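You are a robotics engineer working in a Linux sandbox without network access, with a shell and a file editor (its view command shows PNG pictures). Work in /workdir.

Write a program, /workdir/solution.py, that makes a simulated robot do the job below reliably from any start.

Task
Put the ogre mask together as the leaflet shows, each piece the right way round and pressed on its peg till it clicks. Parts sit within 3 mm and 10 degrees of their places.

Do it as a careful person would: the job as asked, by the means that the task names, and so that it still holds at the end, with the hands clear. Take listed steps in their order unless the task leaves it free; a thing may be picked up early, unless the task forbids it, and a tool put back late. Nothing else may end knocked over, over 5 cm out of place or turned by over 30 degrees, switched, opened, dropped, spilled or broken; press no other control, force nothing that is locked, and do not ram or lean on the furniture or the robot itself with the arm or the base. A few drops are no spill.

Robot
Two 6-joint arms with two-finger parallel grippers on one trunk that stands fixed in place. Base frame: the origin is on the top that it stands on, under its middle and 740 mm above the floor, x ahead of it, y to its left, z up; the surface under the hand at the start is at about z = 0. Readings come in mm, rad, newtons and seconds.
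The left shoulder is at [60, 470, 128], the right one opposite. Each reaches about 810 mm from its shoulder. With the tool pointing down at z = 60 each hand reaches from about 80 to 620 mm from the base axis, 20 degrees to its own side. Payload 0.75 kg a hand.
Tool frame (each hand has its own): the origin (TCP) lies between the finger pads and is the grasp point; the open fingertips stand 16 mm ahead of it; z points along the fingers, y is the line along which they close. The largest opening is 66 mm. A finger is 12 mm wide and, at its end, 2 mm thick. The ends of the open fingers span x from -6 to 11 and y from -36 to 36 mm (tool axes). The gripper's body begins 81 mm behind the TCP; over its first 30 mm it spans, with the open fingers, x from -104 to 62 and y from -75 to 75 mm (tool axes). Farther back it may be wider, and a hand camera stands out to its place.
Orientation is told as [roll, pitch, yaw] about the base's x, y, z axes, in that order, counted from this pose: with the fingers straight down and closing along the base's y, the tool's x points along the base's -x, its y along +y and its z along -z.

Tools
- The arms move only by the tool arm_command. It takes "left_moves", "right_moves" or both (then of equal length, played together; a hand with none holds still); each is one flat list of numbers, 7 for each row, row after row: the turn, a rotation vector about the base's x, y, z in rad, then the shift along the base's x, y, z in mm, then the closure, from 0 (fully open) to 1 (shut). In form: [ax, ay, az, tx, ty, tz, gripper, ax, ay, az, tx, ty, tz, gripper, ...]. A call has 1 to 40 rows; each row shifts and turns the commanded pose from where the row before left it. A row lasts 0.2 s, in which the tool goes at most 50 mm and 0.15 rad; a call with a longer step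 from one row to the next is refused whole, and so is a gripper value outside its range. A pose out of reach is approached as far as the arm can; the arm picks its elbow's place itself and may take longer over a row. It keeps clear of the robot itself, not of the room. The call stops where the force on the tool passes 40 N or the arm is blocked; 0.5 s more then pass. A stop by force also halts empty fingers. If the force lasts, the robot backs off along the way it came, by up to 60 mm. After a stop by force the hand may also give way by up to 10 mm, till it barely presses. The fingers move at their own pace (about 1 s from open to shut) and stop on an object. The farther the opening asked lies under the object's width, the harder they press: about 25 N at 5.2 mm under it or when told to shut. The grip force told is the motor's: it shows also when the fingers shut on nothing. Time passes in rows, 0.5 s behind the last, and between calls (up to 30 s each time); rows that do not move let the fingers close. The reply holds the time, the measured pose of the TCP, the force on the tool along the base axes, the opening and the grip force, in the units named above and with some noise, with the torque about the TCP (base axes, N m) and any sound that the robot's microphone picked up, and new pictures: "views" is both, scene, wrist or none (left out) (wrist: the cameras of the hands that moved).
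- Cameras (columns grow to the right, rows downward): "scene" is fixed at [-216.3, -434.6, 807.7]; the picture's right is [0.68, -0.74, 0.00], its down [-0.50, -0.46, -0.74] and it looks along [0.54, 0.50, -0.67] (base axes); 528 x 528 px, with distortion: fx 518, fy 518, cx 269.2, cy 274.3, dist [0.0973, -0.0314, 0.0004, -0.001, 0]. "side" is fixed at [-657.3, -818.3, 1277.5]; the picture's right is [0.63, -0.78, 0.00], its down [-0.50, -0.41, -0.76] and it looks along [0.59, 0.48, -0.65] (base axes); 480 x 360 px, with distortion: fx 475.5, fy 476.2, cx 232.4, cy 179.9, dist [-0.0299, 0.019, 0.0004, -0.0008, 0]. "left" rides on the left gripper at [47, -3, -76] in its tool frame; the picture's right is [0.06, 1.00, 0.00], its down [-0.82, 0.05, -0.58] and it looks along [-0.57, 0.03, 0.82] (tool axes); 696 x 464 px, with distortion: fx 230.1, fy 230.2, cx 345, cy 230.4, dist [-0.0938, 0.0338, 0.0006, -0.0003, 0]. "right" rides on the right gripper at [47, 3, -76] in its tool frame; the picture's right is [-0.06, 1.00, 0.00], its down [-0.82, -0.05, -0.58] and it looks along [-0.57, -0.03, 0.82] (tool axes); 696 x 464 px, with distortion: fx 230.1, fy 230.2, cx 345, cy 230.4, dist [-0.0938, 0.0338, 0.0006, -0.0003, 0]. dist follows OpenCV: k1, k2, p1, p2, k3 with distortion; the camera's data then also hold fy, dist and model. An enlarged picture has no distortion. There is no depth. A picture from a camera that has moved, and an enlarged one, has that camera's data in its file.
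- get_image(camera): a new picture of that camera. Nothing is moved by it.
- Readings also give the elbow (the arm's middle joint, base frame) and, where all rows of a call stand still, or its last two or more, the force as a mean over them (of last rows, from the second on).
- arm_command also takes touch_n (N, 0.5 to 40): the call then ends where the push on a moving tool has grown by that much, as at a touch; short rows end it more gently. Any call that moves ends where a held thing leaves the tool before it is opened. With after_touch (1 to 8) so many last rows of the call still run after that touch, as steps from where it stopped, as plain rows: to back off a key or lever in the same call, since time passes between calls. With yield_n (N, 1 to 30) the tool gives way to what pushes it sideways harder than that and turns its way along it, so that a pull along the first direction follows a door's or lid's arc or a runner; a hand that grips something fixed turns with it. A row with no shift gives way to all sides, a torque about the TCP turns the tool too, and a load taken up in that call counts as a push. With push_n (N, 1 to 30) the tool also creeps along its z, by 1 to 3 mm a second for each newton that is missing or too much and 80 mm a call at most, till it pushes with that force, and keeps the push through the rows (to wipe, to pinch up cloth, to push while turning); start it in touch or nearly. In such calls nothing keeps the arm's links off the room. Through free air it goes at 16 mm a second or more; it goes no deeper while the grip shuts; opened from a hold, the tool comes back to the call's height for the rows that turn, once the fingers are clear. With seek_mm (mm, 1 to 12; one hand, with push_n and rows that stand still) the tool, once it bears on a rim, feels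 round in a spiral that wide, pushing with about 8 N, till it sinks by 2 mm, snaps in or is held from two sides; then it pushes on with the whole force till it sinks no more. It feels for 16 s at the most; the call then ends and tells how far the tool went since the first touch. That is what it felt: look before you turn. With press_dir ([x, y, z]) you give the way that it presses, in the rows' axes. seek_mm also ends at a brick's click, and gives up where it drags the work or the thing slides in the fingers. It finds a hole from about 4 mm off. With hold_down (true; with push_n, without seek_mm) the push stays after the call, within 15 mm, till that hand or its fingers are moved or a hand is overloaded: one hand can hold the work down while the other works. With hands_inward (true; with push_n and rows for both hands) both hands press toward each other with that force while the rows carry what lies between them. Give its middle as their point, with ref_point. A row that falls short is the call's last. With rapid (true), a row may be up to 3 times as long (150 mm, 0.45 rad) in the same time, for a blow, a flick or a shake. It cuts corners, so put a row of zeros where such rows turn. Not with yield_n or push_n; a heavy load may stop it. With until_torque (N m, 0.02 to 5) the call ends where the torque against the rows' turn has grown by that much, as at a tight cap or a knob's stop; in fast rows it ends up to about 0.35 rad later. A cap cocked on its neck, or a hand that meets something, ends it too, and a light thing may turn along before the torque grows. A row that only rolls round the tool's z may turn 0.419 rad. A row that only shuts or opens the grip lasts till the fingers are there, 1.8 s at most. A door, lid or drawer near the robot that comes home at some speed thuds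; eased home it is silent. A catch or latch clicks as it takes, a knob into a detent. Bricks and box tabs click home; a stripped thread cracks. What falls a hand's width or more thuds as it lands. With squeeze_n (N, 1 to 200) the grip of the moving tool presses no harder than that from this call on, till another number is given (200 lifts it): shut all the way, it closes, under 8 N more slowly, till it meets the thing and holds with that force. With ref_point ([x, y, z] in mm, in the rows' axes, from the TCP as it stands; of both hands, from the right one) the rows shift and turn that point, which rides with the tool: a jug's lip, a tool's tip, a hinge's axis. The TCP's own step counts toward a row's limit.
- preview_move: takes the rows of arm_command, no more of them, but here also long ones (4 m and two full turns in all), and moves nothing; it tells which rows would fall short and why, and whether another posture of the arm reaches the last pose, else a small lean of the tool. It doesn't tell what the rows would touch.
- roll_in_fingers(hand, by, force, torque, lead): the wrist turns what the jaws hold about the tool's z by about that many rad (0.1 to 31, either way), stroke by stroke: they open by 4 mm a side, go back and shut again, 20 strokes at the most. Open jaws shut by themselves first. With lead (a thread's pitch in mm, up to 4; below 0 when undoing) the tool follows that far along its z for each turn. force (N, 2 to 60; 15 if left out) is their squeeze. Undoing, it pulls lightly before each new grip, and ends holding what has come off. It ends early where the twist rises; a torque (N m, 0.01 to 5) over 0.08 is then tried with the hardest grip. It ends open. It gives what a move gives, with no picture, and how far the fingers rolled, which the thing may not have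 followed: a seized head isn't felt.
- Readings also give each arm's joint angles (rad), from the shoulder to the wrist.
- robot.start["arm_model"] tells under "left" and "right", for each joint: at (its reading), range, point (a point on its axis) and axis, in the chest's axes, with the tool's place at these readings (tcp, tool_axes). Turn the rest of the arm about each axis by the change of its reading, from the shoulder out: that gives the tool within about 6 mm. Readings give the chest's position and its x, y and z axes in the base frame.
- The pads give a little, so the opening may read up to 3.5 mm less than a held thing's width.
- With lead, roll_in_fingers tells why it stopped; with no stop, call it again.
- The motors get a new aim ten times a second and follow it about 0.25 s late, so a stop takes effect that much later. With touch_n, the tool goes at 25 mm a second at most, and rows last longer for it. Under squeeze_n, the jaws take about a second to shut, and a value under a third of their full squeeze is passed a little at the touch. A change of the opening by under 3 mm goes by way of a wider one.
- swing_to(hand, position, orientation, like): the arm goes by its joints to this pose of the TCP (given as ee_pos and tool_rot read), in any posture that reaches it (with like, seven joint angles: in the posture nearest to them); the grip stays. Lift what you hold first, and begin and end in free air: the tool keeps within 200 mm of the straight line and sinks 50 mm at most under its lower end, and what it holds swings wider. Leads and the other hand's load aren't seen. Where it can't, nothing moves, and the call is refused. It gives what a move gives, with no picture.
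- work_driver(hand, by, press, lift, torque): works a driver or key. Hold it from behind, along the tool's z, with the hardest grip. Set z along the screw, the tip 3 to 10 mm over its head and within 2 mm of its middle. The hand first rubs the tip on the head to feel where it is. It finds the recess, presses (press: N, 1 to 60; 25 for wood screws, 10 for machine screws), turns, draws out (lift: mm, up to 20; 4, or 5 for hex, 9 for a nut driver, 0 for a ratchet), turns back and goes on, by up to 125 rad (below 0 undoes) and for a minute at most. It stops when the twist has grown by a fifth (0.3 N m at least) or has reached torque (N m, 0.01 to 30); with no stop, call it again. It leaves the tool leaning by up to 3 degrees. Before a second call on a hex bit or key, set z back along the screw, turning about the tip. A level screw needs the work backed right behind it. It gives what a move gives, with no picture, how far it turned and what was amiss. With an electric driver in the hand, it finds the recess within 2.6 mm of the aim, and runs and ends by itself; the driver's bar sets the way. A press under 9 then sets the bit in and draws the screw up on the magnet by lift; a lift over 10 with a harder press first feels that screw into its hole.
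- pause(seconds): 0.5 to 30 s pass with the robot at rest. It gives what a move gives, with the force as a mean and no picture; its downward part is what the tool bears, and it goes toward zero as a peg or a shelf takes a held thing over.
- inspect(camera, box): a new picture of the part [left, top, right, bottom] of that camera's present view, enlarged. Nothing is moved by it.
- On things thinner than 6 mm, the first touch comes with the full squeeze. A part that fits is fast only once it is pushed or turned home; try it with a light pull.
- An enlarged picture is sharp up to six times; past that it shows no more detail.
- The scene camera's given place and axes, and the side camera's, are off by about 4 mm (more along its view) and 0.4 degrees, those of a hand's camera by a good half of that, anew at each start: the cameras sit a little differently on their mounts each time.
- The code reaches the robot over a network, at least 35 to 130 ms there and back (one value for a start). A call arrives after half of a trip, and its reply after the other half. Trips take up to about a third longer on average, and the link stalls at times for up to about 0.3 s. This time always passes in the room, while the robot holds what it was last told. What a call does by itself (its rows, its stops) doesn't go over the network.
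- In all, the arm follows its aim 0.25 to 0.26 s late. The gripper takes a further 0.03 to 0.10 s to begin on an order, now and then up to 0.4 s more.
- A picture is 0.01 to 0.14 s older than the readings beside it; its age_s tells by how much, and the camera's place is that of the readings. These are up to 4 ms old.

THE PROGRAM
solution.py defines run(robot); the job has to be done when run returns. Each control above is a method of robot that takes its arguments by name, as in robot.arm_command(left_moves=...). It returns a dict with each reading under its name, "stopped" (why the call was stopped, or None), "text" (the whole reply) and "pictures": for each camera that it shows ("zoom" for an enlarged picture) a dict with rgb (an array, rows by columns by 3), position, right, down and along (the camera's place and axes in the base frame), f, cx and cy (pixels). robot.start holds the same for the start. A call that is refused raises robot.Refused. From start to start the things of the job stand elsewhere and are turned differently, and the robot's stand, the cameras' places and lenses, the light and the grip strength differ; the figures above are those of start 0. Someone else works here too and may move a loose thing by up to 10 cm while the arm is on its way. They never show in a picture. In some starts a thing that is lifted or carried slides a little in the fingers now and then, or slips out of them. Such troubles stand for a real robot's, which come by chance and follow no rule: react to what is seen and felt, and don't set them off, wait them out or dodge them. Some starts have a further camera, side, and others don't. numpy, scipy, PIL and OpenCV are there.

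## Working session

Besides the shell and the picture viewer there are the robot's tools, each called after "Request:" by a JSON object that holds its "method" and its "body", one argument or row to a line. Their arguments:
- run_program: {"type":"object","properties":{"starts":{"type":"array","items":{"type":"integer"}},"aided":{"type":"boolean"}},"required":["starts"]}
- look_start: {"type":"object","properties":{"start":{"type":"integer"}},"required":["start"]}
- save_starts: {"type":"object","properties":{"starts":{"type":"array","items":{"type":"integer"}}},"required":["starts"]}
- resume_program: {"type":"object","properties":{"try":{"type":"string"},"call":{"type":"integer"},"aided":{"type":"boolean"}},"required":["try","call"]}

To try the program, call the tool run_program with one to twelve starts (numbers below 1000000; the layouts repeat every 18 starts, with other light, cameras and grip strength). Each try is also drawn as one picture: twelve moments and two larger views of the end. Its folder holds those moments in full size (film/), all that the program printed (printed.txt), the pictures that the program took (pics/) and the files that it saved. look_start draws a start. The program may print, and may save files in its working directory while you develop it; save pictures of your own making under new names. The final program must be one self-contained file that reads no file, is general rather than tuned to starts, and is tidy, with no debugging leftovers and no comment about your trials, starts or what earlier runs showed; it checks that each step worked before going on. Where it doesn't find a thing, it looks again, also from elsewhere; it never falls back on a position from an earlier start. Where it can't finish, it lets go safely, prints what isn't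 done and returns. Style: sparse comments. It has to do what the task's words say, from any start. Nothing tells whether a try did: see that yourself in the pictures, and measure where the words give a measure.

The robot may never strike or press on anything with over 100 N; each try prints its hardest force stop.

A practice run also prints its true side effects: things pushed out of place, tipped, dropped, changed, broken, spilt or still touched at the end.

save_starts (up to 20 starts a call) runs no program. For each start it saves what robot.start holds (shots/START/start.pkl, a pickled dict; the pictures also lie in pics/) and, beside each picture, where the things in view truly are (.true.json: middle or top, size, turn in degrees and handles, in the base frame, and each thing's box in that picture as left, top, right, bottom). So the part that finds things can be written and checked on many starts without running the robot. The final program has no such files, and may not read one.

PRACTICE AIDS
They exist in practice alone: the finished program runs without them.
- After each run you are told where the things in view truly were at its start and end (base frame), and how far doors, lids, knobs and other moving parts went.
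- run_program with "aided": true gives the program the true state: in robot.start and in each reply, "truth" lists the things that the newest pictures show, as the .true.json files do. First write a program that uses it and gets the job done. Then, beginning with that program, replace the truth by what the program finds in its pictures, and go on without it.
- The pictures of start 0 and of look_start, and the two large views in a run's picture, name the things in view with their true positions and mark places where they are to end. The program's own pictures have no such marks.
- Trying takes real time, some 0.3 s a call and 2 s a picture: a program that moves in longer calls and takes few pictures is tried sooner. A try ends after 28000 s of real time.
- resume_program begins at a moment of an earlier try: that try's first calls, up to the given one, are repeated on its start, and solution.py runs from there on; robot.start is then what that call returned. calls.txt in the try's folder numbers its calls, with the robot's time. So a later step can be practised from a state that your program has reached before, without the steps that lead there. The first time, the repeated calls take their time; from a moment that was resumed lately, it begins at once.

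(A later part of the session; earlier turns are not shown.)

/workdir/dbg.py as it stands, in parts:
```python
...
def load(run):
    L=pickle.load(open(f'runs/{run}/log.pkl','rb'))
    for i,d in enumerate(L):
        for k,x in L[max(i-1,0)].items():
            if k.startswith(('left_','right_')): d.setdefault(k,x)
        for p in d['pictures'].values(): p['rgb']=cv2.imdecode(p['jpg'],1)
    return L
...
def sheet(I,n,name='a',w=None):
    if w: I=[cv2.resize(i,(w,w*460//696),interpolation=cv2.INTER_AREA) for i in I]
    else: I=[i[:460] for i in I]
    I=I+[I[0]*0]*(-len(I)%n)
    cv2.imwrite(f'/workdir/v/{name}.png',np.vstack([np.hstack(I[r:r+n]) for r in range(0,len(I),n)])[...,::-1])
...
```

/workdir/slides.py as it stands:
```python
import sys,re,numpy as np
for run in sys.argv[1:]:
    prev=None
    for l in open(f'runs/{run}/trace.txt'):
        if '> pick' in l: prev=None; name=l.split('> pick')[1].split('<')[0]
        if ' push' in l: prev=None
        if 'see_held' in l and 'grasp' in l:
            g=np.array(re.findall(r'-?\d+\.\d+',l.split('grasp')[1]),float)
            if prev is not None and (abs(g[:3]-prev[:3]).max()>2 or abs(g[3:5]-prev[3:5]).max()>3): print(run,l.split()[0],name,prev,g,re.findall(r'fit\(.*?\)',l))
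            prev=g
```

View /workdir/v/a.png

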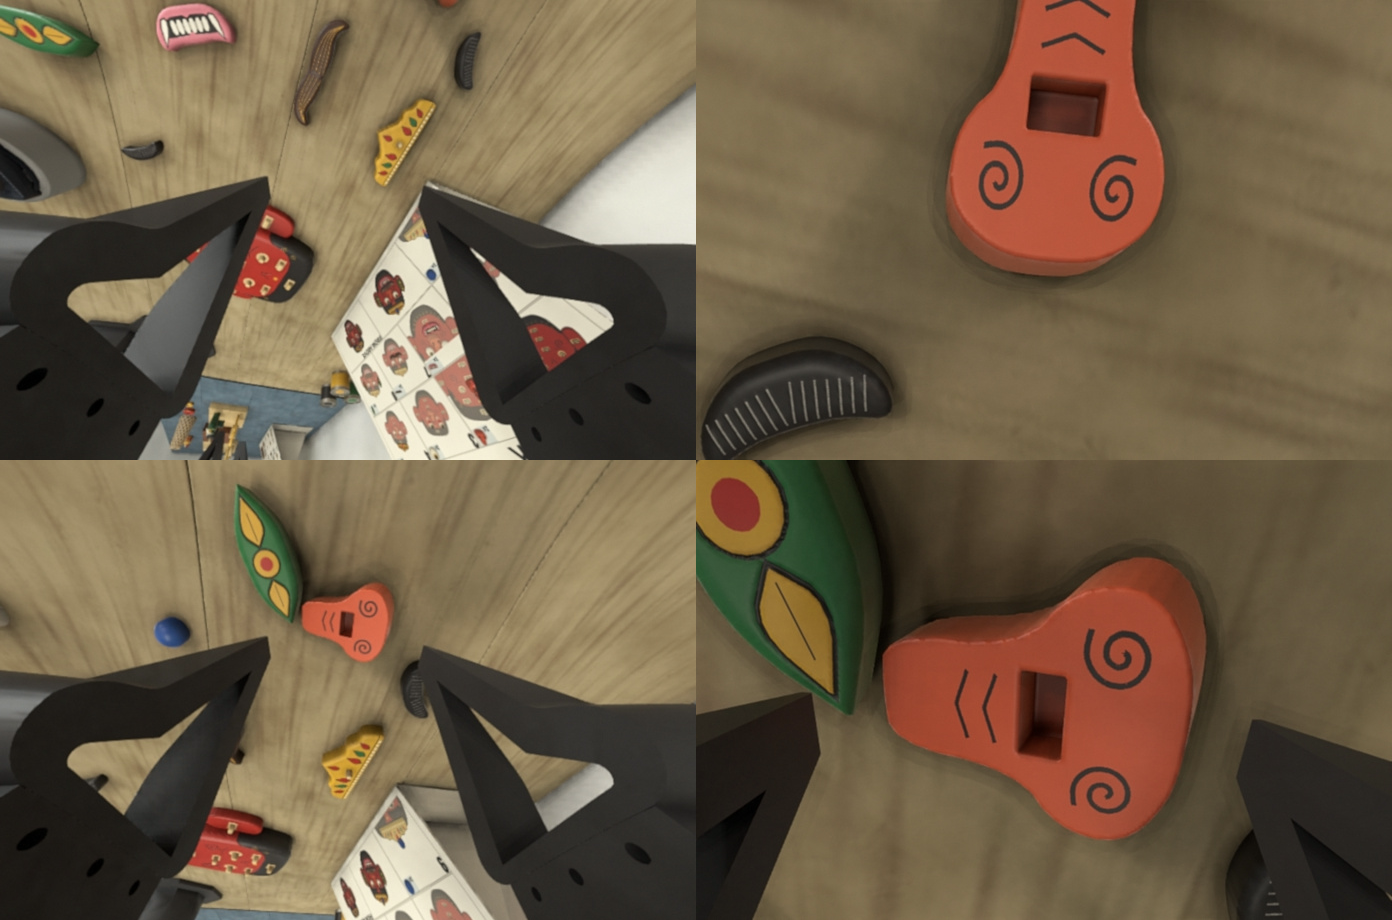

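```bash
cd /workdir
python3 slides.py $(ls runs | grep -E '^02[12]') | cut -c1-150; python3 stats.py 022; grep -B12 -A3 "has slid" runs/022_start18/trace.txt | head -30| cut -c1-150
```

```text
021_start5 520  L ear ornament [ -0.2   1.1   5.3   0.6   0.2 -90.3] [ -0.3   0.7   8.4   0.3   0.  -90. ] ['fit(0.85,256)']
021_start6 59  L nose [-1.4  2.5  4.4 -0.1  0.4  0.1] [-1.4  2.5  6.5  0.   0.8 -0.2] ['fit(0.73,118)']
021_start6 85  R nose [ -2.2   2.4   5.9  -0.2   0.3 179.4] [  0.9   2.5   5.6   0.   -2.7 179.6] ['fit(0.69,111)']
021_start7 571  L ear ornament [  0.3   0.3   6.7   0.9   0.1 -90.4] [  0.3  -0.2   9.6  -0.3   0.  -89.9] ['fit(0.85,257)']
021_start9 240  L diadem [0.8 9.6 4.5 0.3 0.1 0.1] [ 1.2  9.6  6.8  0.4 -0.1 -0.2] ['fit(0.98,687)']
021_start9 369  R eyebrow [  1.5   1.5   6.8   0.3   0.8 179.5] [  1.3   1.4   9.3   0.3   1.2 179.8] ['fit(0.93,123)']
022_start13 325  L eyebrow [  -1.4    1.     5.8    0.4   -2.2 -177.6] [ 1.000e-01  1.400e+00  8.000e+00  7.000e-01 -6.700e+00 -1.767e+02] ['fit(0.77,
022_start14 243  L diadem [1.400e+00 9.600e+00 3.000e+00 1.000e-01 3.000e-01 1.797e+02] [ 1.300e+00  9.500e+00  6.800e+00 -1.000e-01 -1.800e+00 -1.799
nose          mounts 7 on 7 jams 0 press 0 rel [-0.2 -0.1  0.1  0.4  0.5  0. ] sd [0.1 0.1 0.3 0.3 0.4 0.1] off [-0.1 -0.3  0.5] 7 jam z []
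eye           mounts 14 on 14 jams 0 press 0 rel [ 0.1 -0.1  0.7 -0.   0.8  0.1] sd [0.1 0.1 0.3 0.6 0.8 0.2] off [-0.  -0.   0.8] 14 jam z []
diadem        mounts 7 on 7 jams 0 press 0 rel [ 0.2  0.4 -0.1  0.1 -0.4 -0. ] sd [0.2 0.1 0.3 0.4 0.3 0.3] off [0.3 0.2 0.4] 7 jam z []
eyebrow       mounts 14 on 14 jams 0 press 0 rel [ 0.3  0.3 -0.3  0.6 -0.  -0.2] sd [0.6 0.2 0.7 0.5 0.8 0.6] off [0.4 0.4 0.3] 14 jam z []
mouth         mounts 8 on 7 jams 1 press 0 rel [-0.   0.2  0.4  0.2 -0.  -0.1] sd [0.  0.1 0.1 0.4 0.2 0.1] off [-0.1  0.3  0.5] 7 jam z [8.7]
moustache     mounts 4 on 4 jams 0 press 5 rel [ 0.4 -0.1  3.1  0.   1.8  0.1] sd [0.1 0.2 0.6 0.5 0.2 0.2] off [-0.1 -0.2  1.2] 4 jam z []
ear ornament  mounts 8 on 8 jams 0 press 8 rel [ 0.1  0.3  3.4  1.   1.6 -0.1] sd [0.1 0.2 0.9 0.5 0.6 0.3] off [-0.   0.2  0.7] 8 jam z []
jewel         mounts 4 on 4 jams 0 press 1 rel [-0.3  0.3 -0.2  0.8  1.5  0.2] sd [0.1 0.1 0.4 0.4 0.7 0.2] off [-0.1  0.2  0.5] 4 jam z []
('022_start15', 'moustache', '542  ** right None heard=pop')
('022_start15', 'jewel', '782  ** right None heard=pop')
('022_start24', None, '60    ** left stopped in row 13 (left hand): the held thing left the tool; the commanded p')
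 397    see_piece L mouth<285.3 240.8 0.0 | 0.0 0.0 142.0> False -> None [1] fit(1.00,426)mouth<285.3 240.8 0.0 | 0.0 0.0 142.0>
 400    descend L <286.3 242.0 5.0 | 0.0 0.0 -38.0> 1.20 -> 0.10 [3] <-0.0 -0.5 0.1 | -0.3 -0.5 0.0>
 403    see_held L -> None [1] fit(0.99,373) w 25.2 grasp <0.3 -1.5 4.6 | 0.0 0.5 -179.7>
 403   > put_down L <246.0 30.0 0.0 | 0.0 0.0 142.0>
 407    see_held L -> None [1] fit(0.98,369) w 25.2 grasp <0.3 -1.6 4.6 | -0.1 0.4 -179.8>
 409    descend L <246.0 30.0 -1.0 | 0.0 0.0 142.0> 3 1.50 -> 1.30 [2] <1.1 -0.4 1.3 | 0.2 0.2 0.1>
 411  > pick R mouth<245.4 31.0 0.0 | 0.0 0.0 142.0> <0.0 -1.5 6.0 | 0.0 0.0 180.0>
 418   see_piece R mouth<245.4 31.0 0.0 | 0.0 0.0 142.0> True -> None [1] fit(0.99,426)mouth<244.2 30.8 0.0 | 0.0 0.0 142.0>
 420   see_piece R mouth<244.2 30.8 0.0 | 0.0 0.0 142.0> False -> None [1] fit(1.00,426)mouth<244.3 30.8 0.0 | 0.0 0.0 142.1>
 424   descend R <245.2 32.0 6.0 | 0.0 0.0 -37.9> 1.20 -> 0.19 [4] <-0.1 -0.3 0.2 | 0.5 -0.1 -0.1>
 427   see_held R -> None [1] fit(0.99,380) w 24.9 grasp <-0.8 -1.8 1.9 | -0.6 0.3 -179.8>
 427 > mount mouth <0.0 -72.1 0.0 | 0.0 0.0 0.0> <0.0 -1.5 6.0 | 0.0 0.0 180.0>
 427 !! mount: the piece has slid in the fingers
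 427 > recover 
 427  > put_down R <246.0 30.0 0.0 | 0.0 0.0 -155.2>
 431   see_held R -> None [1] fit(0.99,376) w 24.9 grasp <-0.9 -1.8 1.7 | -0.7 0.5 -179.9>
```

```bash
cd /workdir; cat tr.py calls.py | head -40; grep -B9 -A16 "heard=pop" runs/022_start15/trace.txt | cut -c1-160
```

```text
# truth changes over a run: python3 tr.py RUN name [a b]
import sys,pickle,numpy as np
L=pickle.load(open(f'runs/{sys.argv[1]}/log.pkl','rb')); last={}
a,b=(int(sys.argv[3]),int(sys.argv[4])) if len(sys.argv)>3 else (0,99999)
for i,d in enumerate(L):
    T=d.get('truth') or []
    T=T.get('things',[]) if isinstance(T,dict) else T
    now=[(tuple(t['centre']),t.get('yaw'),t.get('tilt')) for t in T if sys.argv[2] in t['name'] and 'centre' in t]
    if now and now!=last and a<=i<b: print(i,d['call'][:3],now)
    last=now or last
import sys,pickle,numpy as np
run,a,b=sys.argv[1],int(sys.argv[2]),int(sys.argv[3])
L=pickle.load(open(f'runs/{run}/log.pkl','rb'))
for i in range(a,min(b,len(L))):
    d=L[i]; kw=d['kw']
    if d['call']=='arm_command':
        s='left' if 'left_moves' in kw else 'right'; m=np.array(kw[s+'_moves']).reshape(-1,7)
        print(i,f"t{d['clock']:.0f}",s[0],len(m),'cmd',np.round(m[:,3:6].sum(0),1),np.round(np.degrees(m[:,:3].sum(0)),1),'g%.2f'%m[-1,6],'pos',d[s+'_ee_pos'],'F',d[s+'_ft_force'],'w',d[s+'_grip_width'],d[s+'_gripper_force'],d.get('heard') or '',d['stopped'] or '')
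    else: print(i,d['call'],d.get('heard') or '')
 530  descend R <252.6 -73.3 43.0 | 0.0 0.0 -119.1> 1.20 1.50 -> -0.27 [3] <0.6 -0.1 -0.3 | -0.5 1.2 -0.1>
 531  see_held R -> None [0] fit(0.86,281) w 19.6 grasp <-27.6 -2.4 5.5 | -0.8 2.8 -176.8>
 531  see_mask R -> True [0] fit(0.88,861)mask<285.8 -91.8 30.0 | 0.0 0.0 -119.1>
 531  see_both R -> True [1] moustache rel <0.5 0.0 12.9 | -0.4 1.1 -0.1>
 534  descend R <252.6 -73.4 40.5 | 0.0 0.0 -119.1> 1.00 -> -0.45 [3] <0.3 -0.1 -0.5 | -0.5 1.6 -0.2>
 540  push R <252.6 -73.4 30.0 | 0.0 0.0 -119.1> 4.60 -> None [6] snaps 7 free 1.0 <0.1 0.2 2.7 | -0.7 2.9 -0.2>
 541  see_held R -> None [0] fit(0.80,263) w 19.6 grasp <-27.8 -2.4 5.5 | -0.9 3.6 -176.8>
 541  see_mask R -> True [0] fit(0.89,600)mask<285.8 -91.9 30.0 | 0.0 0.0 -119.2>
 541  see_both R -> True [1] moustache rel <0.3 0.2 2.9 | -0.6 2.1 -0.2>
 542  ** right None heard=pop 
 544  see_mask R -> True [0] fit(0.80,872)mask<286.0 -92.2 30.0 | 0.0 0.0 -119.2>
 544  offset R (moustache <0.0 -38.0 0.0 | 0.0 0.0 0.0>) -> [ 0.13 -0.16  1.36 -0.    0.01  0.  ] [0] fit(0.85,329)<0.1 -0.2 1.4 | -0.3 0.4 0.1>
 544 > press R mouth <0.0 -72.1 0.0 | 0.0 0.0 -0.1>
 547  see_mask R -> True [0] fit(0.81,1300)mask<286.1 -92.2 30.0 | 0.0 0.0 -119.2>
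 551  descend R <223.2 -57.1 49.8 | 0.0 0.0 63.8> 1.00 1.50 -> -0.41 [4] <0.9 0.1 -0.4 | 0.1 -0.3 0.1>
 554  ** right None heard=snap 
 555  push R <223.2 -57.1 44.8 | 0.0 0.0 63.8> -4 -> None [4] snaps 8 free 4.5 <-0.4 0.2 0.3 | -0.1 -0.7 -0.0>
 556 > press R moustache <0.0 -38.0 0.0 | 0.0 0.0 0.1>
 558  see_mask R -> True [0] fit(0.81,1589)mask<286.5 -92.3 30.0 | 0.0 0.0 -119.1>
 561  descend R <251.5 -72.8 50.2 | 0.0 0.0 63.5> 1.00 1.50 -> -0.37 [3] <-0.1 0.0 -0.4 | 0.1 -0.4 0.3>
 564  ** right None heard=snap 
 565  push R <251.5 -72.8 45.2 | 0.0 0.0 63.5> -4 -> None [4] snaps 9 free 4.2 <0.8 -0.2 -0.1 | 0.1 -0.9 -0.0>
 566 > fetch ear ornament <89.8 8.0 -15.6 | 0.0 0.0 0.0>
 566  > bring_near ear ornament<566.1 192.9 0.0 | 0.0 0.0 152.3> ((0.45 <0.0 0.0 12.0 | 0.0 0.0 90.0>) (0.49 <0.0 0.0 12.0 | 0.0 0.0 -90.0>))
 566   > pick L ear ornament<566.1 192.9 0.0 | 0.0 0.0 152.3> <0.0 0.0 5.0 | 0.0 0.0 90.0>
 573    see_piece L ear ornament<566.1 192.9 0.0 | 0.0 0.0 152.3> True -> None [1] fit(0.97,331)ear ornament<566.0 193.3 0.0 | 0.0 0.0 152.2>
--
 758  see_held R -> None [0] fit(0.99,34) w 18.6 grasp <0.5 -0.4 1.1 | 0.1 0.9 154.2>
 758  see_mask R -> True [0] fit(0.83,1438)mask<286.9 -93.9 30.0 | 0.0 0.0 -119.1>
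 758  see_both R -> True [1] jewel rel <2.3 -1.2 47.5 | 0.2 0.5 0.4>
 761  descend R <366.3 -138.1 58.0 | 0.0 0.0 -119.1> 1.20 1.50 -> 0.73 [2] <0.1 0.6 0.7 | 0.5 -0.0 -0.1>
 762  see_held R -> None [0] fit(1.00,33) w 18.6 grasp <0.3 -0.2 0.5 | 0.1 0.9 154.2>
 762  see_mask R -> True [0] fit(0.83,981)mask<286.8 -93.8 30.0 | 0.0 0.0 -119.1>
 762  see_both R -> True [1] jewel rel <0.4 0.7 14.5 | 0.5 -0.0 -0.1>
 764  descend R <366.2 -138.0 55.5 | 0.0 0.0 -119.1> 1.00 -> -0.58 [2] <0.4 -0.3 -0.6 | 0.1 0.4 -0.2>
 781  ** right None heard=snap 
 782  ** right None heard=pop 
 782  push R <366.2 -138.0 45.0 | 0.0 0.0 -119.1> -3 -> None [18] snaps 12 free 3.5 <-0.2 0.1 -0.8 | 0.5 2.4 -0.3>
 783  see_held R -> None [0] fit(1.00,33) w 18.6 grasp <0.1 -0.2 -0.2 | 0.1 1.0 154.1>
 783  see_mask R -> True [0] fit(0.82,816)mask<286.6 -93.7 30.0 | 0.0 0.0 -119.2>
 783  see_both R -> True [1] jewel rel <-0.2 0.3 -0.1 | 0.5 2.4 -0.1>
 786  see_mask R -> True [0] fit(0.85,1280)mask<286.7 -93.9 30.0 | 0.0 0.0 -119.3>
 786  offset R (jewel <0.0 90.9 15.0 | 0.0 0.0 0.0>) -> [-0.04 -0.01  0.53  0.   -0.    0.  ] [0] fit(1.00,52)<-0.0 -0.0 0.5 | 0.0 -0.0 0.0>
 786 > press R jewel <0.0 90.9 15.0 | 0.0 0.0 0.0>
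 789  see_mask R -> True [0] fit(0.75,1275)mask<286.8 -93.9 30.0 | 0.0 0.0 -119.3>
 792  descend R <366.1 -138.4 66.0 | 0.0 0.0 34.9> 1.00 1.50 -> 0.39 [3] <0.4 -0.2 0.4 | -0.1 -0.4 -0.0>
 795  ** right None heard=snap 
 796  push R <366.1 -138.4 61.0 | 0.0 0.0 34.9> -4 -> None [4] snaps 13 free 5.3 <0.0 -0.1 -0.7 | 0.1 -1.0 -0.1>
 797 > recover 
```

```bash
cd /workdir; python3 calls.py 022_start15 533 545; python3 calls.py 022_start15 763 785; python3 tr.py 022_start15 mouth 520 560; python3 tr.py 022_start15 jewel 740 800;  python3 tr.py 022_start15 diadem 740 800; python3 - <<'EOF'
from dbg import *
L=load('022_start15')
I=[]
for i in (530,540,543,782):
    while not L[i]['pictures']: i+=1
    I.append(list(L[i]['pictures'].values())[0]['rgb'])
sheet(I,2)
EOF
```

```text
533 t745 r 2 cmd [1.7 3.5 5.5] [ 0.5 -0.2  0. ] g1.00 pos [259.7, -46.1, 65.2] F [1.7, 3.3, -3.2] w 19.6 32.7  
534 t746 r 2 cmd [-1.3 -2.7 -5.6] [-0.3  0.1 -0. ] g1.00 pos [260.5, -44.9, 65.1] F [4.9, 11.0, 2.1] w 19.6 33.3  
535 t747 r 2 cmd [-0.8 -1.5 -0.2] [-0.4  0.2  0. ] g1.00 pos [259.2, -46.5, 63.9] F [3.6, 7.4, -2.1] w 19.6 32.8  
536 t748 r 2 cmd [ 0.9  0.5 -3.2] [ 0.5 -0.4 -0. ] g1.00 pos [259.7, -46.6, 61.0] F [5.0, 10.3, 0.4] w 19.6 32.9  
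537 t749 r 2 cmd [-0.3  0.4 -2.2] [ 0.3 -0.   0. ] g1.00 pos [259.9, -46.3, 60.6] F [4.1, 8.1, 1.7] w 19.6 33.1  
538 t750 r 2 cmd [ 0.   0.  -1.6] [ 0.2 -0.1 -0. ] g1.00 pos [260.1, -46.4, 58.4] F [5.1, 11.0, -0.2] w 19.6 32.5  
539 t751 r 2 cmd [1.2 0.3 0.2] [0.1 0.1 0. ] g1.00 pos [260.1, -46.5, 58.4] F [4.2, 8.6, -0.8] w 19.6 33.0  
540 inspect 
541 t753 r 1 cmd [0. 0. 0.] [-0. -0.  0.] g0.64 pos [259.4, -46.1, 58.6] F [0.3, 2.0, -2.2] w 23.5 0.1 pop 
542 t755 r 8 cmd [-0.8 -0.1 57.3] [ 1.  -0.3  0.3] g0.64 pos [258.7, -47.2, 107.2] F [-1.2, 0.1, -6.5] w 23.5 0.0  
543 inspect 
544 t758 r 3 cmd [-42.   -9.3 -22.9] [-7.2  2.2  0.1] g0.64 pos [219.9, -54.4, 97.0] F [1.7, 4.5, -0.1] w 23.5 0.1  
763 t1064 r 2 cmd [0.7 0.7 0. ] [ 0.2 -0.2 -0. ] g1.00 pos [362.2, -133.8, 73.9] F [1.4, 0.0, 2.2] w 18.6 33.2  
764 t1065 r 2 cmd [-0.1 -0.1 -2.1] [ 0.1 -0.1 -0. ] g1.00 pos [362.7, -133.5, 71.7] F [1.7, 2.4, 3.4] w 18.6 32.8  
765 t1066 r 2 cmd [-0.2 -0.2 -2. ] [ 0.1 -0.1 -0. ] g1.00 pos [362.3, -133.6, 70.2] F [2.5, 1.9, 3.5] w 18.6 33.1  
766 t1067 r 2 cmd [ 0.5 -0.4 -1.7] [ 0.  -0.3  0.1] g1.00 pos [362.8, -133.1, 68.4] F [2.0, 3.0, 4.8] w 18.6 32.8  
767 t1068 r 2 cmd [ 0.  -0.5 -1.7] [ 0.  -0.1  0. ] g1.00 pos [363.5, -133.8, 67.4] F [1.5, 3.0, 3.8] w 18.6 32.7  
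768 t1070 r 2 cmd [-1.7  0.7 -1.6] [ 0.3  0.3 -0.2] g1.00 pos [363.0, -134.0, 65.5] F [1.6, 2.0, 3.5] w 18.6 33.4  
769 t1070 r 2 cmd [-0.3  0.1 -1.7] [ 0.2 -0.  -0.1] g1.00 pos [362.5, -133.6, 64.6] F [2.2, 1.9, 4.7] w 18.6 32.8  
770 t1072 r 2 cmd [ 0.4 -0.6 -1.7] [-0.  -0.3  0.5] g1.00 pos [362.8, -134.0, 63.0] F [4.3, 6.0, 8.8] w 18.6 32.7  
771 t1073 r 2 cmd [ 0.   0.1 -1.8] [ 0.2 -0.2 -0. ] g1.00 pos [362.8, -134.0, 63.0] F [4.3, 4.9, 11.1] w 18.6 32.5  
772 t1074 r 2 cmd [-0.6 -0.6 -1.8] [-0.2  0.2 -0. ] g1.00 pos [362.8, -134.0, 63.0] F [3.3, 4.1, 13.2] w 18.6 33.0  
773 t1075 r 2 cmd [-0.6 -0.6 -1.8] [-0.2  0.2 -0. ] g1.00 pos [362.8, -134.1, 63.0] F [3.9, 4.4, 14.1] w 18.6 32.6  
774 t1076 r 2 cmd [-0.6 -0.7 -1.8] [-0.2  0.2 -0. ] g1.00 pos [362.8, -134.1, 63.0] F [0.3, 1.3, 14.9] w 18.6 32.2  
775 t1077 r 2 cmd [-0.6 -0.7 -1.8] [-0.2  0.2 -0. ] g1.00 pos [362.8, -134.1, 62.9] F [-1.0, -1.4, 15.1] w 18.6 33.0  
776 t1078 r 2 cmd [-0.6 -0.7 -1.8] [-0.2  0.2 -0. ] g1.00 pos [362.8, -134.1, 62.9] F [-3.2, -3.1, 16.1] w 18.6 32.2  
777 t1079 r 2 cmd [-0.6 -0.7 -1.8] [-0.2  0.2 -0. ] g1.00 pos [362.8, -134.1, 62.9] F [1.2, 0.1, 19.5] w 18.6 32.6  
778 t1080 r 2 cmd [-0.6 -0.7 -1.8] [-0.2  0.2 -0. ] g1.00 pos [362.8, -134.1, 62.9] F [-2.7, -2.3, 17.9] w 18.6 32.5  
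779 t1081 r 2 cmd [-0.7 -0.7 -1.8] [-0.2  0.2 -0. ] g1.00 pos [362.8, -134.1, 62.8] F [4.8, 5.2, 21.8] w 18.6 33.4  
780 t1082 r 2 cmd [-0.7 -0.7 -1.7] [-0.2  0.2 -0. ] g1.00 pos [362.7, -134.1, 62.8] F [3.7, 3.9, 23.1] w 18.6 33.1 snap 
781 t1083 r 2 cmd [ 7.3  7.7 25.1] [ 2.8 -2.6 -0.2] g1.00 pos [362.7, -134.1, 63.1] F [4.5, 3.5, 2.9] w 18.6 33.1 pop 
782 inspect 
783 t1086 r 1 cmd [0. 0. 0.] [-0.  0.  0.] g0.66 pos [362.5, -133.7, 63.4] F [-3.3, -1.4, -0.6] w 22.6 0.1  
784 t1088 r 8 cmd [-0.5  0.1 57.6] [ 0.8 -0.6  0.2] g0.66 pos [360.9, -135.2, 110.9] F [-1.0, 0.8, -6.5] w 22.6 0.0  
541 arm [((218.0, -55.0, 38.0), -116.0, 0)]
552 arm [((218.0, -55.0, 37.0), -116.0, 1)]
553 arm [((218.0, -55.0, 37.0), -116.0, 0)]
554 arm [((218.0, -55.0, 38.0), -116.0, 0)]
752 arm [((182.0, 58.0, 8.0), -48.0, 0)]
753 arm [((181.0, 55.0, 25.0), -48.0, 1)]
754 ins [((181.0, 55.0, 26.0), -48.0, 1)]
755 arm [((181.0, 57.0, 80.0), -48.0, 1)]
756 arm [((358.0, -135.0, 102.0), -77.0, 1)]
758 arm [((359.0, -134.0, 82.0), -78.0, 1)]
759 arm [((360.0, -135.0, 72.0), -78.0, 0)]
760 arm [((361.0, -134.0, 68.0), -78.0, 0)]
762 arm [((360.0, -134.0, 64.0), -78.0, 0)]
763 arm [((360.0, -134.0, 64.0), -78.0, 1)]
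764 arm [((360.0, -133.0, 62.0), -78.0, 1)]
765 arm [((360.0, -134.0, 60.0), -78.0, 1)]
766 arm [((361.0, -133.0, 58.0), -78.0, 1)]
768 arm [((361.0, -134.0, 56.0), -78.0, 2)]
769 arm [((360.0, -133.0, 55.0), -78.0, 2)]
770 arm [((361.0, -134.0, 53.0), -78.0, 2)]
773 arm [((361.0, -134.0, 53.0), -78.0, 3)]
780 arm [((361.0, -134.0, 53.0), -78.0, 2)]
783 arm [((361.0, -134.0, 53.0), -78.0, 0)]
794 arm [((361.0, -134.0, 53.0), -78.0, 1)]
795 arm [((361.0, -134.0, 53.0), -77.0, 0)]
783 arm [((366.0, -137.0, 42.0), -119.0, 0)]
```

View /workdir/v/a.png

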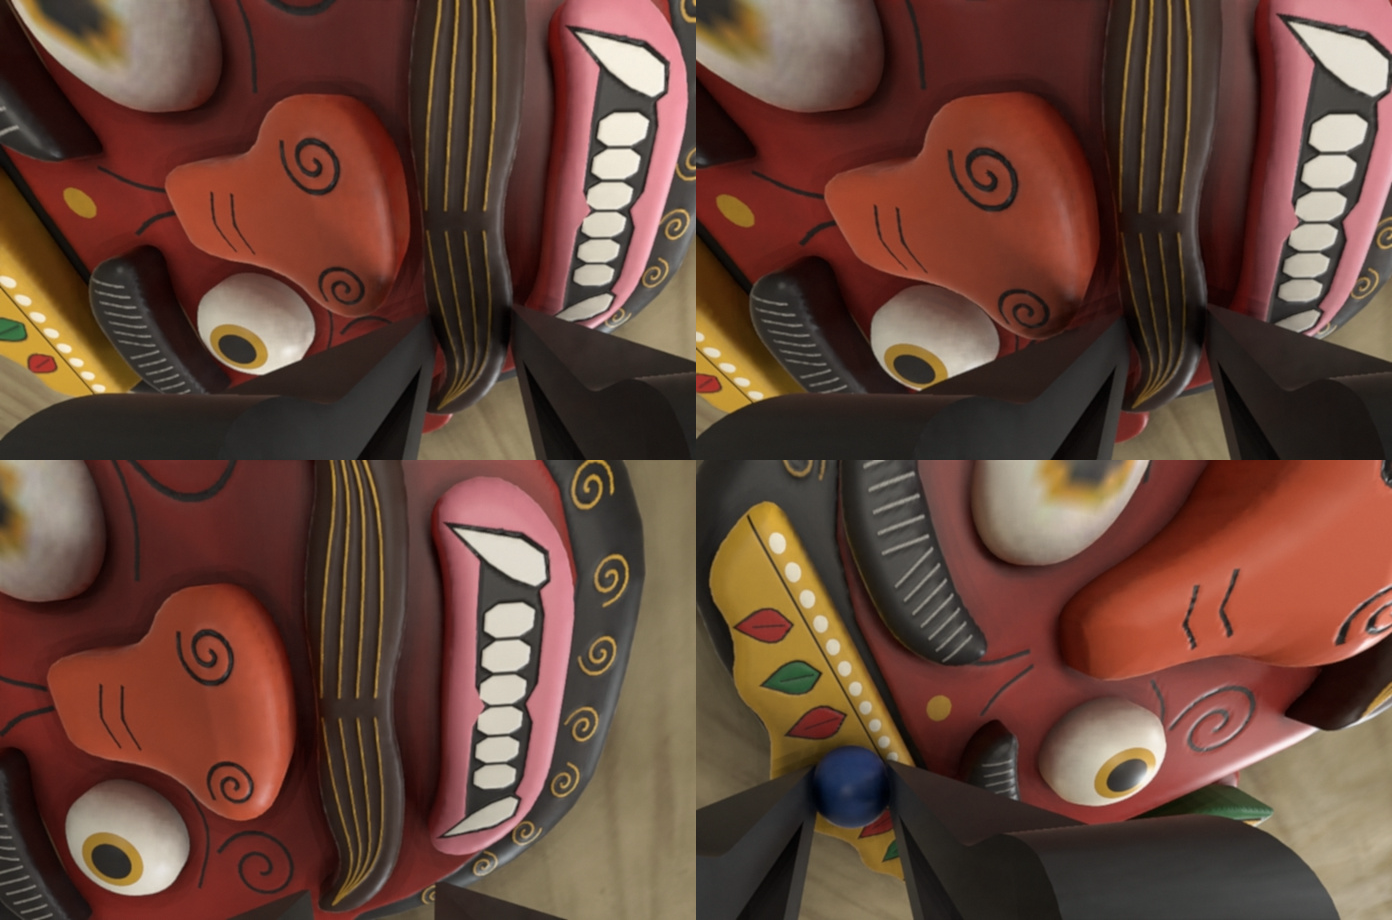

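```bash
cd /workdir; cat > grasps.py <<'EOF'
import sys,re,numpy as np,glob,collections
np.set_printoptions(precision=1,suppress=True,linewidth=150)
num=lambda s: np.array(re.findall(r'-?\d+\.\d+',s),float)
S=collections.defaultdict(list)
for run in sorted(r for p in sys.argv[1:] for r in glob.glob(f'runs/{p}*')):
    T=open(run+'/trace.txt').read().split('\n'); row=[]
    for i,l in enumerate(T):
        if '> pick' in l and i+4<len(T) and 'see_held' in T[i+4] and 'grasp' in T[i+4]:
            side=l.split('> pick ')[1][0]; name=l.split('> pick ')[1][2:].split('<')[0]
            plan=num(l.split('> <')[1]); left=num(T[i+3].split('->')[1])[0]; got=num(T[i+4].split('grasp')[1])
            S[name,side].append([got[2]-plan[2],got[2]-plan[2]-left,left]); row.append(f'{side}{name[:3]}{got[2]-plan[2]-left:+.0f}')
    print(run[5:],' '.join(row))
for k in sorted(S): a=np.array(S[k]); print(k,len(a),a.mean(0),a.std(0))
EOF
python3 grasps.py 022
```

```text
022_start13 Lnos-0 Rnos-1 Leye+3 Reye-1 Leye+1 Reye-1 Ldia-0 Rdia-1 Reye-1 Leye-0 Reye+0 Lmou-1 Rmou-2 Lmou-0 Lmou-0
022_start14 Lnos+0 Rnos-1 Leye-1 Reye-1 Leye+0 Reye-0 Ldia-1 Rdia-0 Leye-1 Reye-0 Leye-1 Reye+0 Lmou-1 Rmou-0 Lmou+0 Lmou-0 Lmou-1
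022_start15 Lnos+1 Rnos-2 Leye-1 Reye-1 Leye-0 Reye-3 Ldia+1 Rdia+1 Leye+0 Reye-0 Leye+2 Reye-0 Lmou-0 Rmou-1 Lmou-0 Rmou-0 Lear+1 Rear+0 Lear+1 Rear+1 Ljew+1 Rjew-1
022_start16 Lnos-1 Rnos-0 Reye+0 Leye+1 Reye-1 Ldia+3 Rdia-1 Leye+2 Reye+0 Leye-0 Reye-0 Lmou-0 Rmou-0 Lmou-0 Rmou+1 Lear+1 Rear+1 Lear+1 Rear+1 Ljew+1 Rjew+1
022_start17 Lnos-1 Rnos+0 Leye-0 Reye-1 Leye-0 Reye-1 Ldia+0 Rdia-1 Leye-0 Reye-0 Leye+1 Reye-0 Rmou-1 Lmou-0 Rmou-1 Lear-1 Rear+0 Lear-0 Rear-0 Ljew+0 Rjew+0
022_start18 Rnos-2 Leye-0 Reye-1 Leye+0 Reye-1 Ldia-1 Rdia-1 Leye-0 Reye-1 Leye+0 Reye-1 Lmou-1 Rmou-4 Rmou-1 Lmou+0 Rmou-2 Lear+1 Rear-1 Lear+0 Rear-0 Ljew+0 Rjew-1
022_start24 Lnos+1
022_start26 Lnos-0 Rnos-1 Reye-1 Leye-0 Reye+0 Ldia-2 Rdia+1 Reye-1 Leye-0 Reye+0 Lmou+0 Rmou+0 Lmou-2 Lmou+0
('diadem', 'L') 7 [-0.5 -0.2 -0.3] [1.8 1.7 0.3]
('diadem', 'R') 7 [-0.1 -0.4  0.3] [0.9 0.9 0.7]
('ear ornament', 'L') 8 [0.6 0.5 0.1] [0.9 0.6 0.4]
('ear ornament', 'R') 8 [-0.3  0.2 -0.5] [0.6 0.6 0.3]
('eye', 'L') 12 [0.3 0.2 0.1] [1.1 1.  0.5]
('eye', 'R') 14 [-1.2 -1.  -0.2] [1.  0.8 0.7]
('eyebrow', 'L') 12 [0.8 0.2 0.5] [0.7 0.9 0.4]
('eyebrow', 'R') 14 [-0.3 -0.3  0.1] [0.7 0.4 0.5]
('jewel', 'L') 4 [ 0.2  0.6 -0.4] [0.4 0.4 0.2]
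('jewel', 'R') 4 [-0.5 -0.4 -0.1] [1.1 0.7 0.4]
('moustache', 'L') 11 [-0.2 -0.3  0.1] [1.  0.7 0.6]
('moustache', 'R') 4 [-1.1 -0.6 -0.5] [1.  1.1 0.2]
('mouth', 'L') 6 [-0.6 -0.5 -0.1] [0.3 0.5 0.3]
('mouth', 'R') 8 [-1.  -1.3  0.3] [1.4 1.3 0.5]
('nose', 'L') 7 [ 0.3 -0.1  0.4] [1.  0.7 0.5]
('nose', 'R') 7 [-0.8 -1.   0.2] [0.9 0.7 0.6]
```

```bash
cd /workdir; ls runs/022_start17 runs/022_start17/film | head -40; python3 - <<'EOF'
import cv2,glob,numpy as np
fs=sorted(glob.glob('runs/022_start17/film/*'))
I=[cv2.imread(f) for f in fs if f.endswith(('png','jpg'))]; print([i.shape for i in I])
EOF
```

```text
runs/022_start17:
calls.txt
film
film.png
log.pkl
pics
printed.txt
solution.py
trace.txt

runs/022_start17/film:
00_0s.png
01_43s.png
02_81s.png
03_116s.png
04_165s.png
05_233s.png
06_323s.png
07_444s.png
08_614s.png
09_721s.png
10_845s.png
11_937s.png
[(400, 640, 3), (400, 640, 3), (400, 640, 3), (400, 640, 3), (400, 640, 3), (400, 640, 3), (400, 640, 3), (400, 640, 3), (400, 640, 3), (400, 640, 3), (400, 640, 3), (400, 640, 3)]
```

View /workdir/runs/022_start17/film.png

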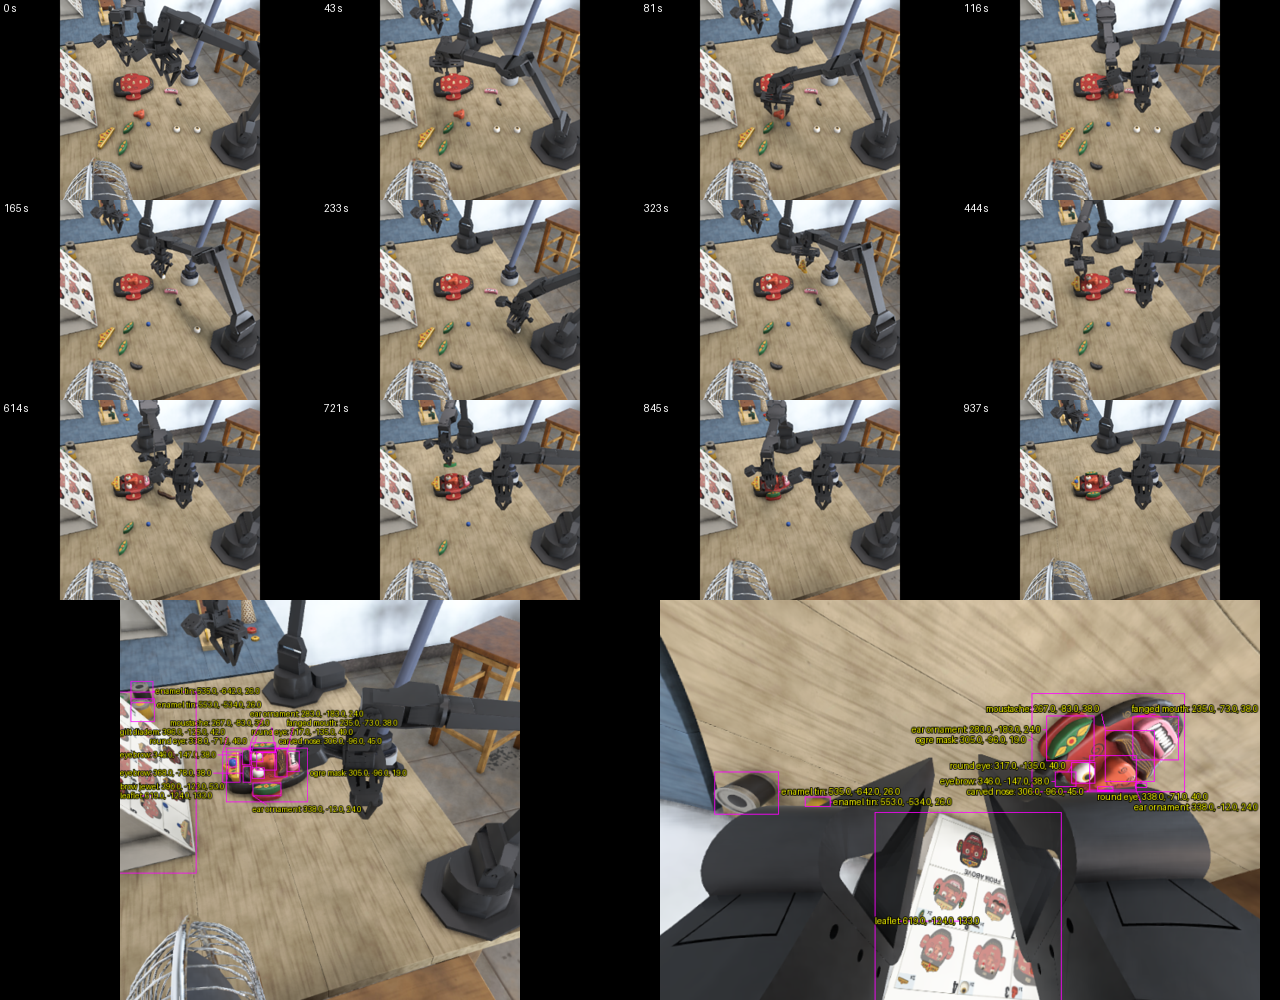

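```bash
cd /workdir; cat obs.py; cat m10.py | head -30; cat t9.py | head -30; du -sh runs/022_start17/*; ls v | head -50
```

```text
# replays the estimator over a logged run and collects the observations
from dbg import *
import sys
class Fake:
    def __init__(s,L): s.start=L[0]
def collect(run):
    L=load(run); job=Job(Fake(L)); obs=[]
    for i,d in enumerate(L[1:],1):
        if d['call']=='arm_command':
            side='left' if 'left_moves' in d['kw'] else 'right'; arm=job.arms[side]; arm.note(d)
            if d['kw'][side+'_moves'][-1]<.99 and arm.held: arm.held=None; arm.hold=np.eye(4); job.mask.unsettle(2 if side=='right' else 0)
            continue
        side=d['kw']['camera']; arm=job.arms[side]; fits=d.get('fits',[])
        pic=list(d['pictures'].values())[0]; view=View(pic)
        arm.first_view=arm.first_view or (arm.place(arm.q),view.read); pl,rd=arm.first_view; arm.q=arm.refine(arm.q,view.read@inv(rd)@pl,3)[0]
        if not fits: continue
        if fits[0][0][0][0] is None:
            fit=fit_model(arm.width,view,inv(arm.camera()),view.blank(),[4,4,4,1e-3,1e-3,1e-3],[(1.2,5),(.6,4),(.3,3)])
            if fit.share>.7: job.belief.update(lambda x:(arm.camera(x)@fit.place)[:3,3],arm.slots,fit.firmness[:3,:3],.04*np.eye(3))
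            continue
        held=[f for f in fits if f[0][0][0]!='mask' and abs(f[0][0][1]-np.eye(4)).max()>1e-6]
        masks=[f for f in fits if f[0][0][0]=='mask']
        rec=dict(run=run,i=i,side=side,pic={k:v for k,v in pic.items() if k!='rgb'},width=arm.width,camera=arm.camera(),zoom=d['call']=='inspect')
        if held:
            f=max(held,key=lambda f:f[3]); arm.held=f[0][0][0]; arm.hold=arm.camera()@f[2]@f[0][0][1]
            obs.append(dict(rec,kind='held',name=arm.held,place=f[2]@f[0][0][1],share=f[3],eye=arm.eye(),guess=held[0][1]@held[0][0][0][1]))
        if masks:
            f=max(masks,key=lambda f:f[3]); job.mounted=[tuple(b) for b in f[0][1:]]
            if f[3]<.55: continue
            if job.mask is None:
                seen=arm.eye()@f[2]; job.mask=Thing(job.belief,'mask',flat(*seen[:2,3],FACE_Z,yaw_of(seen)),60)
            fit=job.fit_mask(view,f[2],arm.cover(view),[5,5,4,.02,.02,.04],[(.7,4),(.45,3),(.4,3)] if d['call']=='inspect' else [(1.1,4),(.7,3)])
            job.mask.learn(arm,fit)
            obs.append(dict(rec,kind='mask',name='mask',place=fit.place,share=fit.share,eye=arm.eye(),mounted=list(job.mounted),held=arm.held,hold=arm.hold,mask=job.mask.place(),offset=[g[0][0][0] for g in fits if g[0][0][0]!='mask' and not held]))
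        elif not held:
            f=max(fits,key=lambda f:f[3])
            if f[3]>.35 and (arm.eye()@f[2])[2,3]<8: obs.append(dict(rec,kind='table',name=f[0][0][0],place=f[2],share=f[3],eye=arm.eye(),guess=f[1]))
    return obs
def view_of(o): return View(dict(o['pic'],rgb=cv2.imdecode(o['pic']['jpg'],1)))
def allobs(pat='*'): return [o for f in sorted(glob.glob(f'v/obs_{pat}.pkl')) for o in pickle.load(open(f,'rb'))]
if __name__=='__main__':
    for r in sys.argv[1:]: pickle.dump(collect(r),open(f'v/obs_{r}.pkl','wb'))
from obs import *
import vis
O=allobs(); old=vis.find_outline
def make(disc,lo,span):
    def find_outline(model, view, place, hidden, step, reach):
        points, outward = silhouette(model, view, place)
        offsets = np.arange(-3 - reach, 4 + reach)[:, None] * step
        values, clear = scan(view, place, points[:, None] + offsets * outward[:, None], hidden, step)
        hue, own = tone(values, disc), tone(model.colour, disc)
        inner = hue[clear, :reach + 2].reshape(-1, 3)
        inner = inner[norm(tone(values,.85)[clear, :reach + 2].reshape(-1, 3) - tone(model.colour,.85)) < 0.3]
        if len(inner) > 10:
            own = np.median(inner, 0)
        away = unit(hue[:, -3:].mean(1) - own)
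        windows = np.lib.stride_tricks.sliding_window_view(((hue - own) * away[:, None]).sum(-1), 7, 1)
        rise = windows @ (-0.25, -0.35, -0.4, 0, 0.4, 0.35, 0.25)
        clean = rise / (norm(hue[:, -3:].mean(1) - own)[:,None] + 0.1)
        shift, quality = peak(rise, rise, (clean - lo) / span)
        return np.c_[points, outward, shift * step, quality][clear]
    return find_outline
V={'old':old,'a.6':make(.6,.15,.2),'a.4':make(.4,.15,.2),'a.8':make(.8,.15,.2)}
for name in sys.argv[1].split(','):
  for k in sys.argv[2].split(','):
    vis.find_outline=V[k]; out=[]; rng=np.random.default_rng(0)
    for kind in ('table','held'):
        R=[]; S=[o for o in O if o['kind']==kind and o['name'].startswith(name) and o['share']>.5]
        for o in S[::max(1,len(S)//40)]:
            v=view_of(o); h=widen(finger_cover(v,inv(o['camera']),o['width']),2); m=PIECES[o['name']]; fit=lambda p: fit_model(m,v,p,h,[6,6,3,.02,.02,.15],FINE)
            f=fit(o['place']); a=rng.uniform(0,6.3); g=fit(f.place@flat(4*np.cos(a),4*np.sin(a),0,rng.normal()*.05)); w=fit(f.place@flat(14*np.cos(a),14*np.sin(a),0,np.pi if m.period>4 else 1.5))
            R.append((f.share,(o['eye']@f.place)[2,3],norm(g.place[:3,3]-f.place[:3,3])<1.5,w.share*(norm(w.place[:3,3]-f.place[:3,3])>3 or m.period>0)))
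from obs import *
O=[o for f in sorted(glob.glob('v/obs_*.pkl')) for o in pickle.load(open(f,'rb'))]
for name in PIECES:
    R=[]
    for o in O:
        if o['kind']=='table' and o['name']==name and o['zoom'] and o['share']>.55:
            v=view_of(o); fit=fit_model(PIECES[name],v,o['place'],widen(finger_cover(v,inv(o['camera']),o['width']),2),[10,10,20,.01,.01,.1],[(.7,4),(.45,3),(.3,3)])
            w=o['eye']@fit.place; R.append((norm(fit.place[:3,3]),w[2,3],fit.share,o['side']=='left'))
    R=np.array(R)
    near=R[:,0]<170
    print(name,len(R),'near d%.0f z %.2f +-%.2f'%(R[near,0].mean(),np.median(R[near,1]),R[near,1].std()),'R %.2f L %.2f'%(np.median(R[near&(R[:,3]==0),1]),np.median(R[near&(R[:,3]==1),1])),'far d%.0f z %.2f +-%.2f'%(R[~near,0].mean(),np.median(R[~near,1]),R[~near,1].std()),'share',R[near,2].mean().round(2))
16K	runs/022_start17/calls.txt
2.9M	runs/022_start17/film
1.4M	runs/022_start17/film.png
15M	runs/022_start17/log.pkl
56M	runs/022_start17/pics
4.0K	runs/022_start17/printed.txt
84K	runs/022_start17/solution.py
36K	runs/022_start17/trace.txt
a.png
a1.png
a2.png
b.png
c.png
c0.png
c13.png
o.txt
obs_018_start1.pkl
obs_019_start0.pkl
obs_019_start2.pkl
obs_019_start3.pkl
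obs_019_start4.pkl
obs_021_start10.pkl
obs_021_start11.pkl
obs_021_start12.pkl
obs_021_start5.pkl
obs_021_start6.pkl
obs_021_start7.pkl
obs_021_start8.pkl
obs_021_start9.pkl
sc0.png
sc1.png
sc2.png
src_019
src_021b
```

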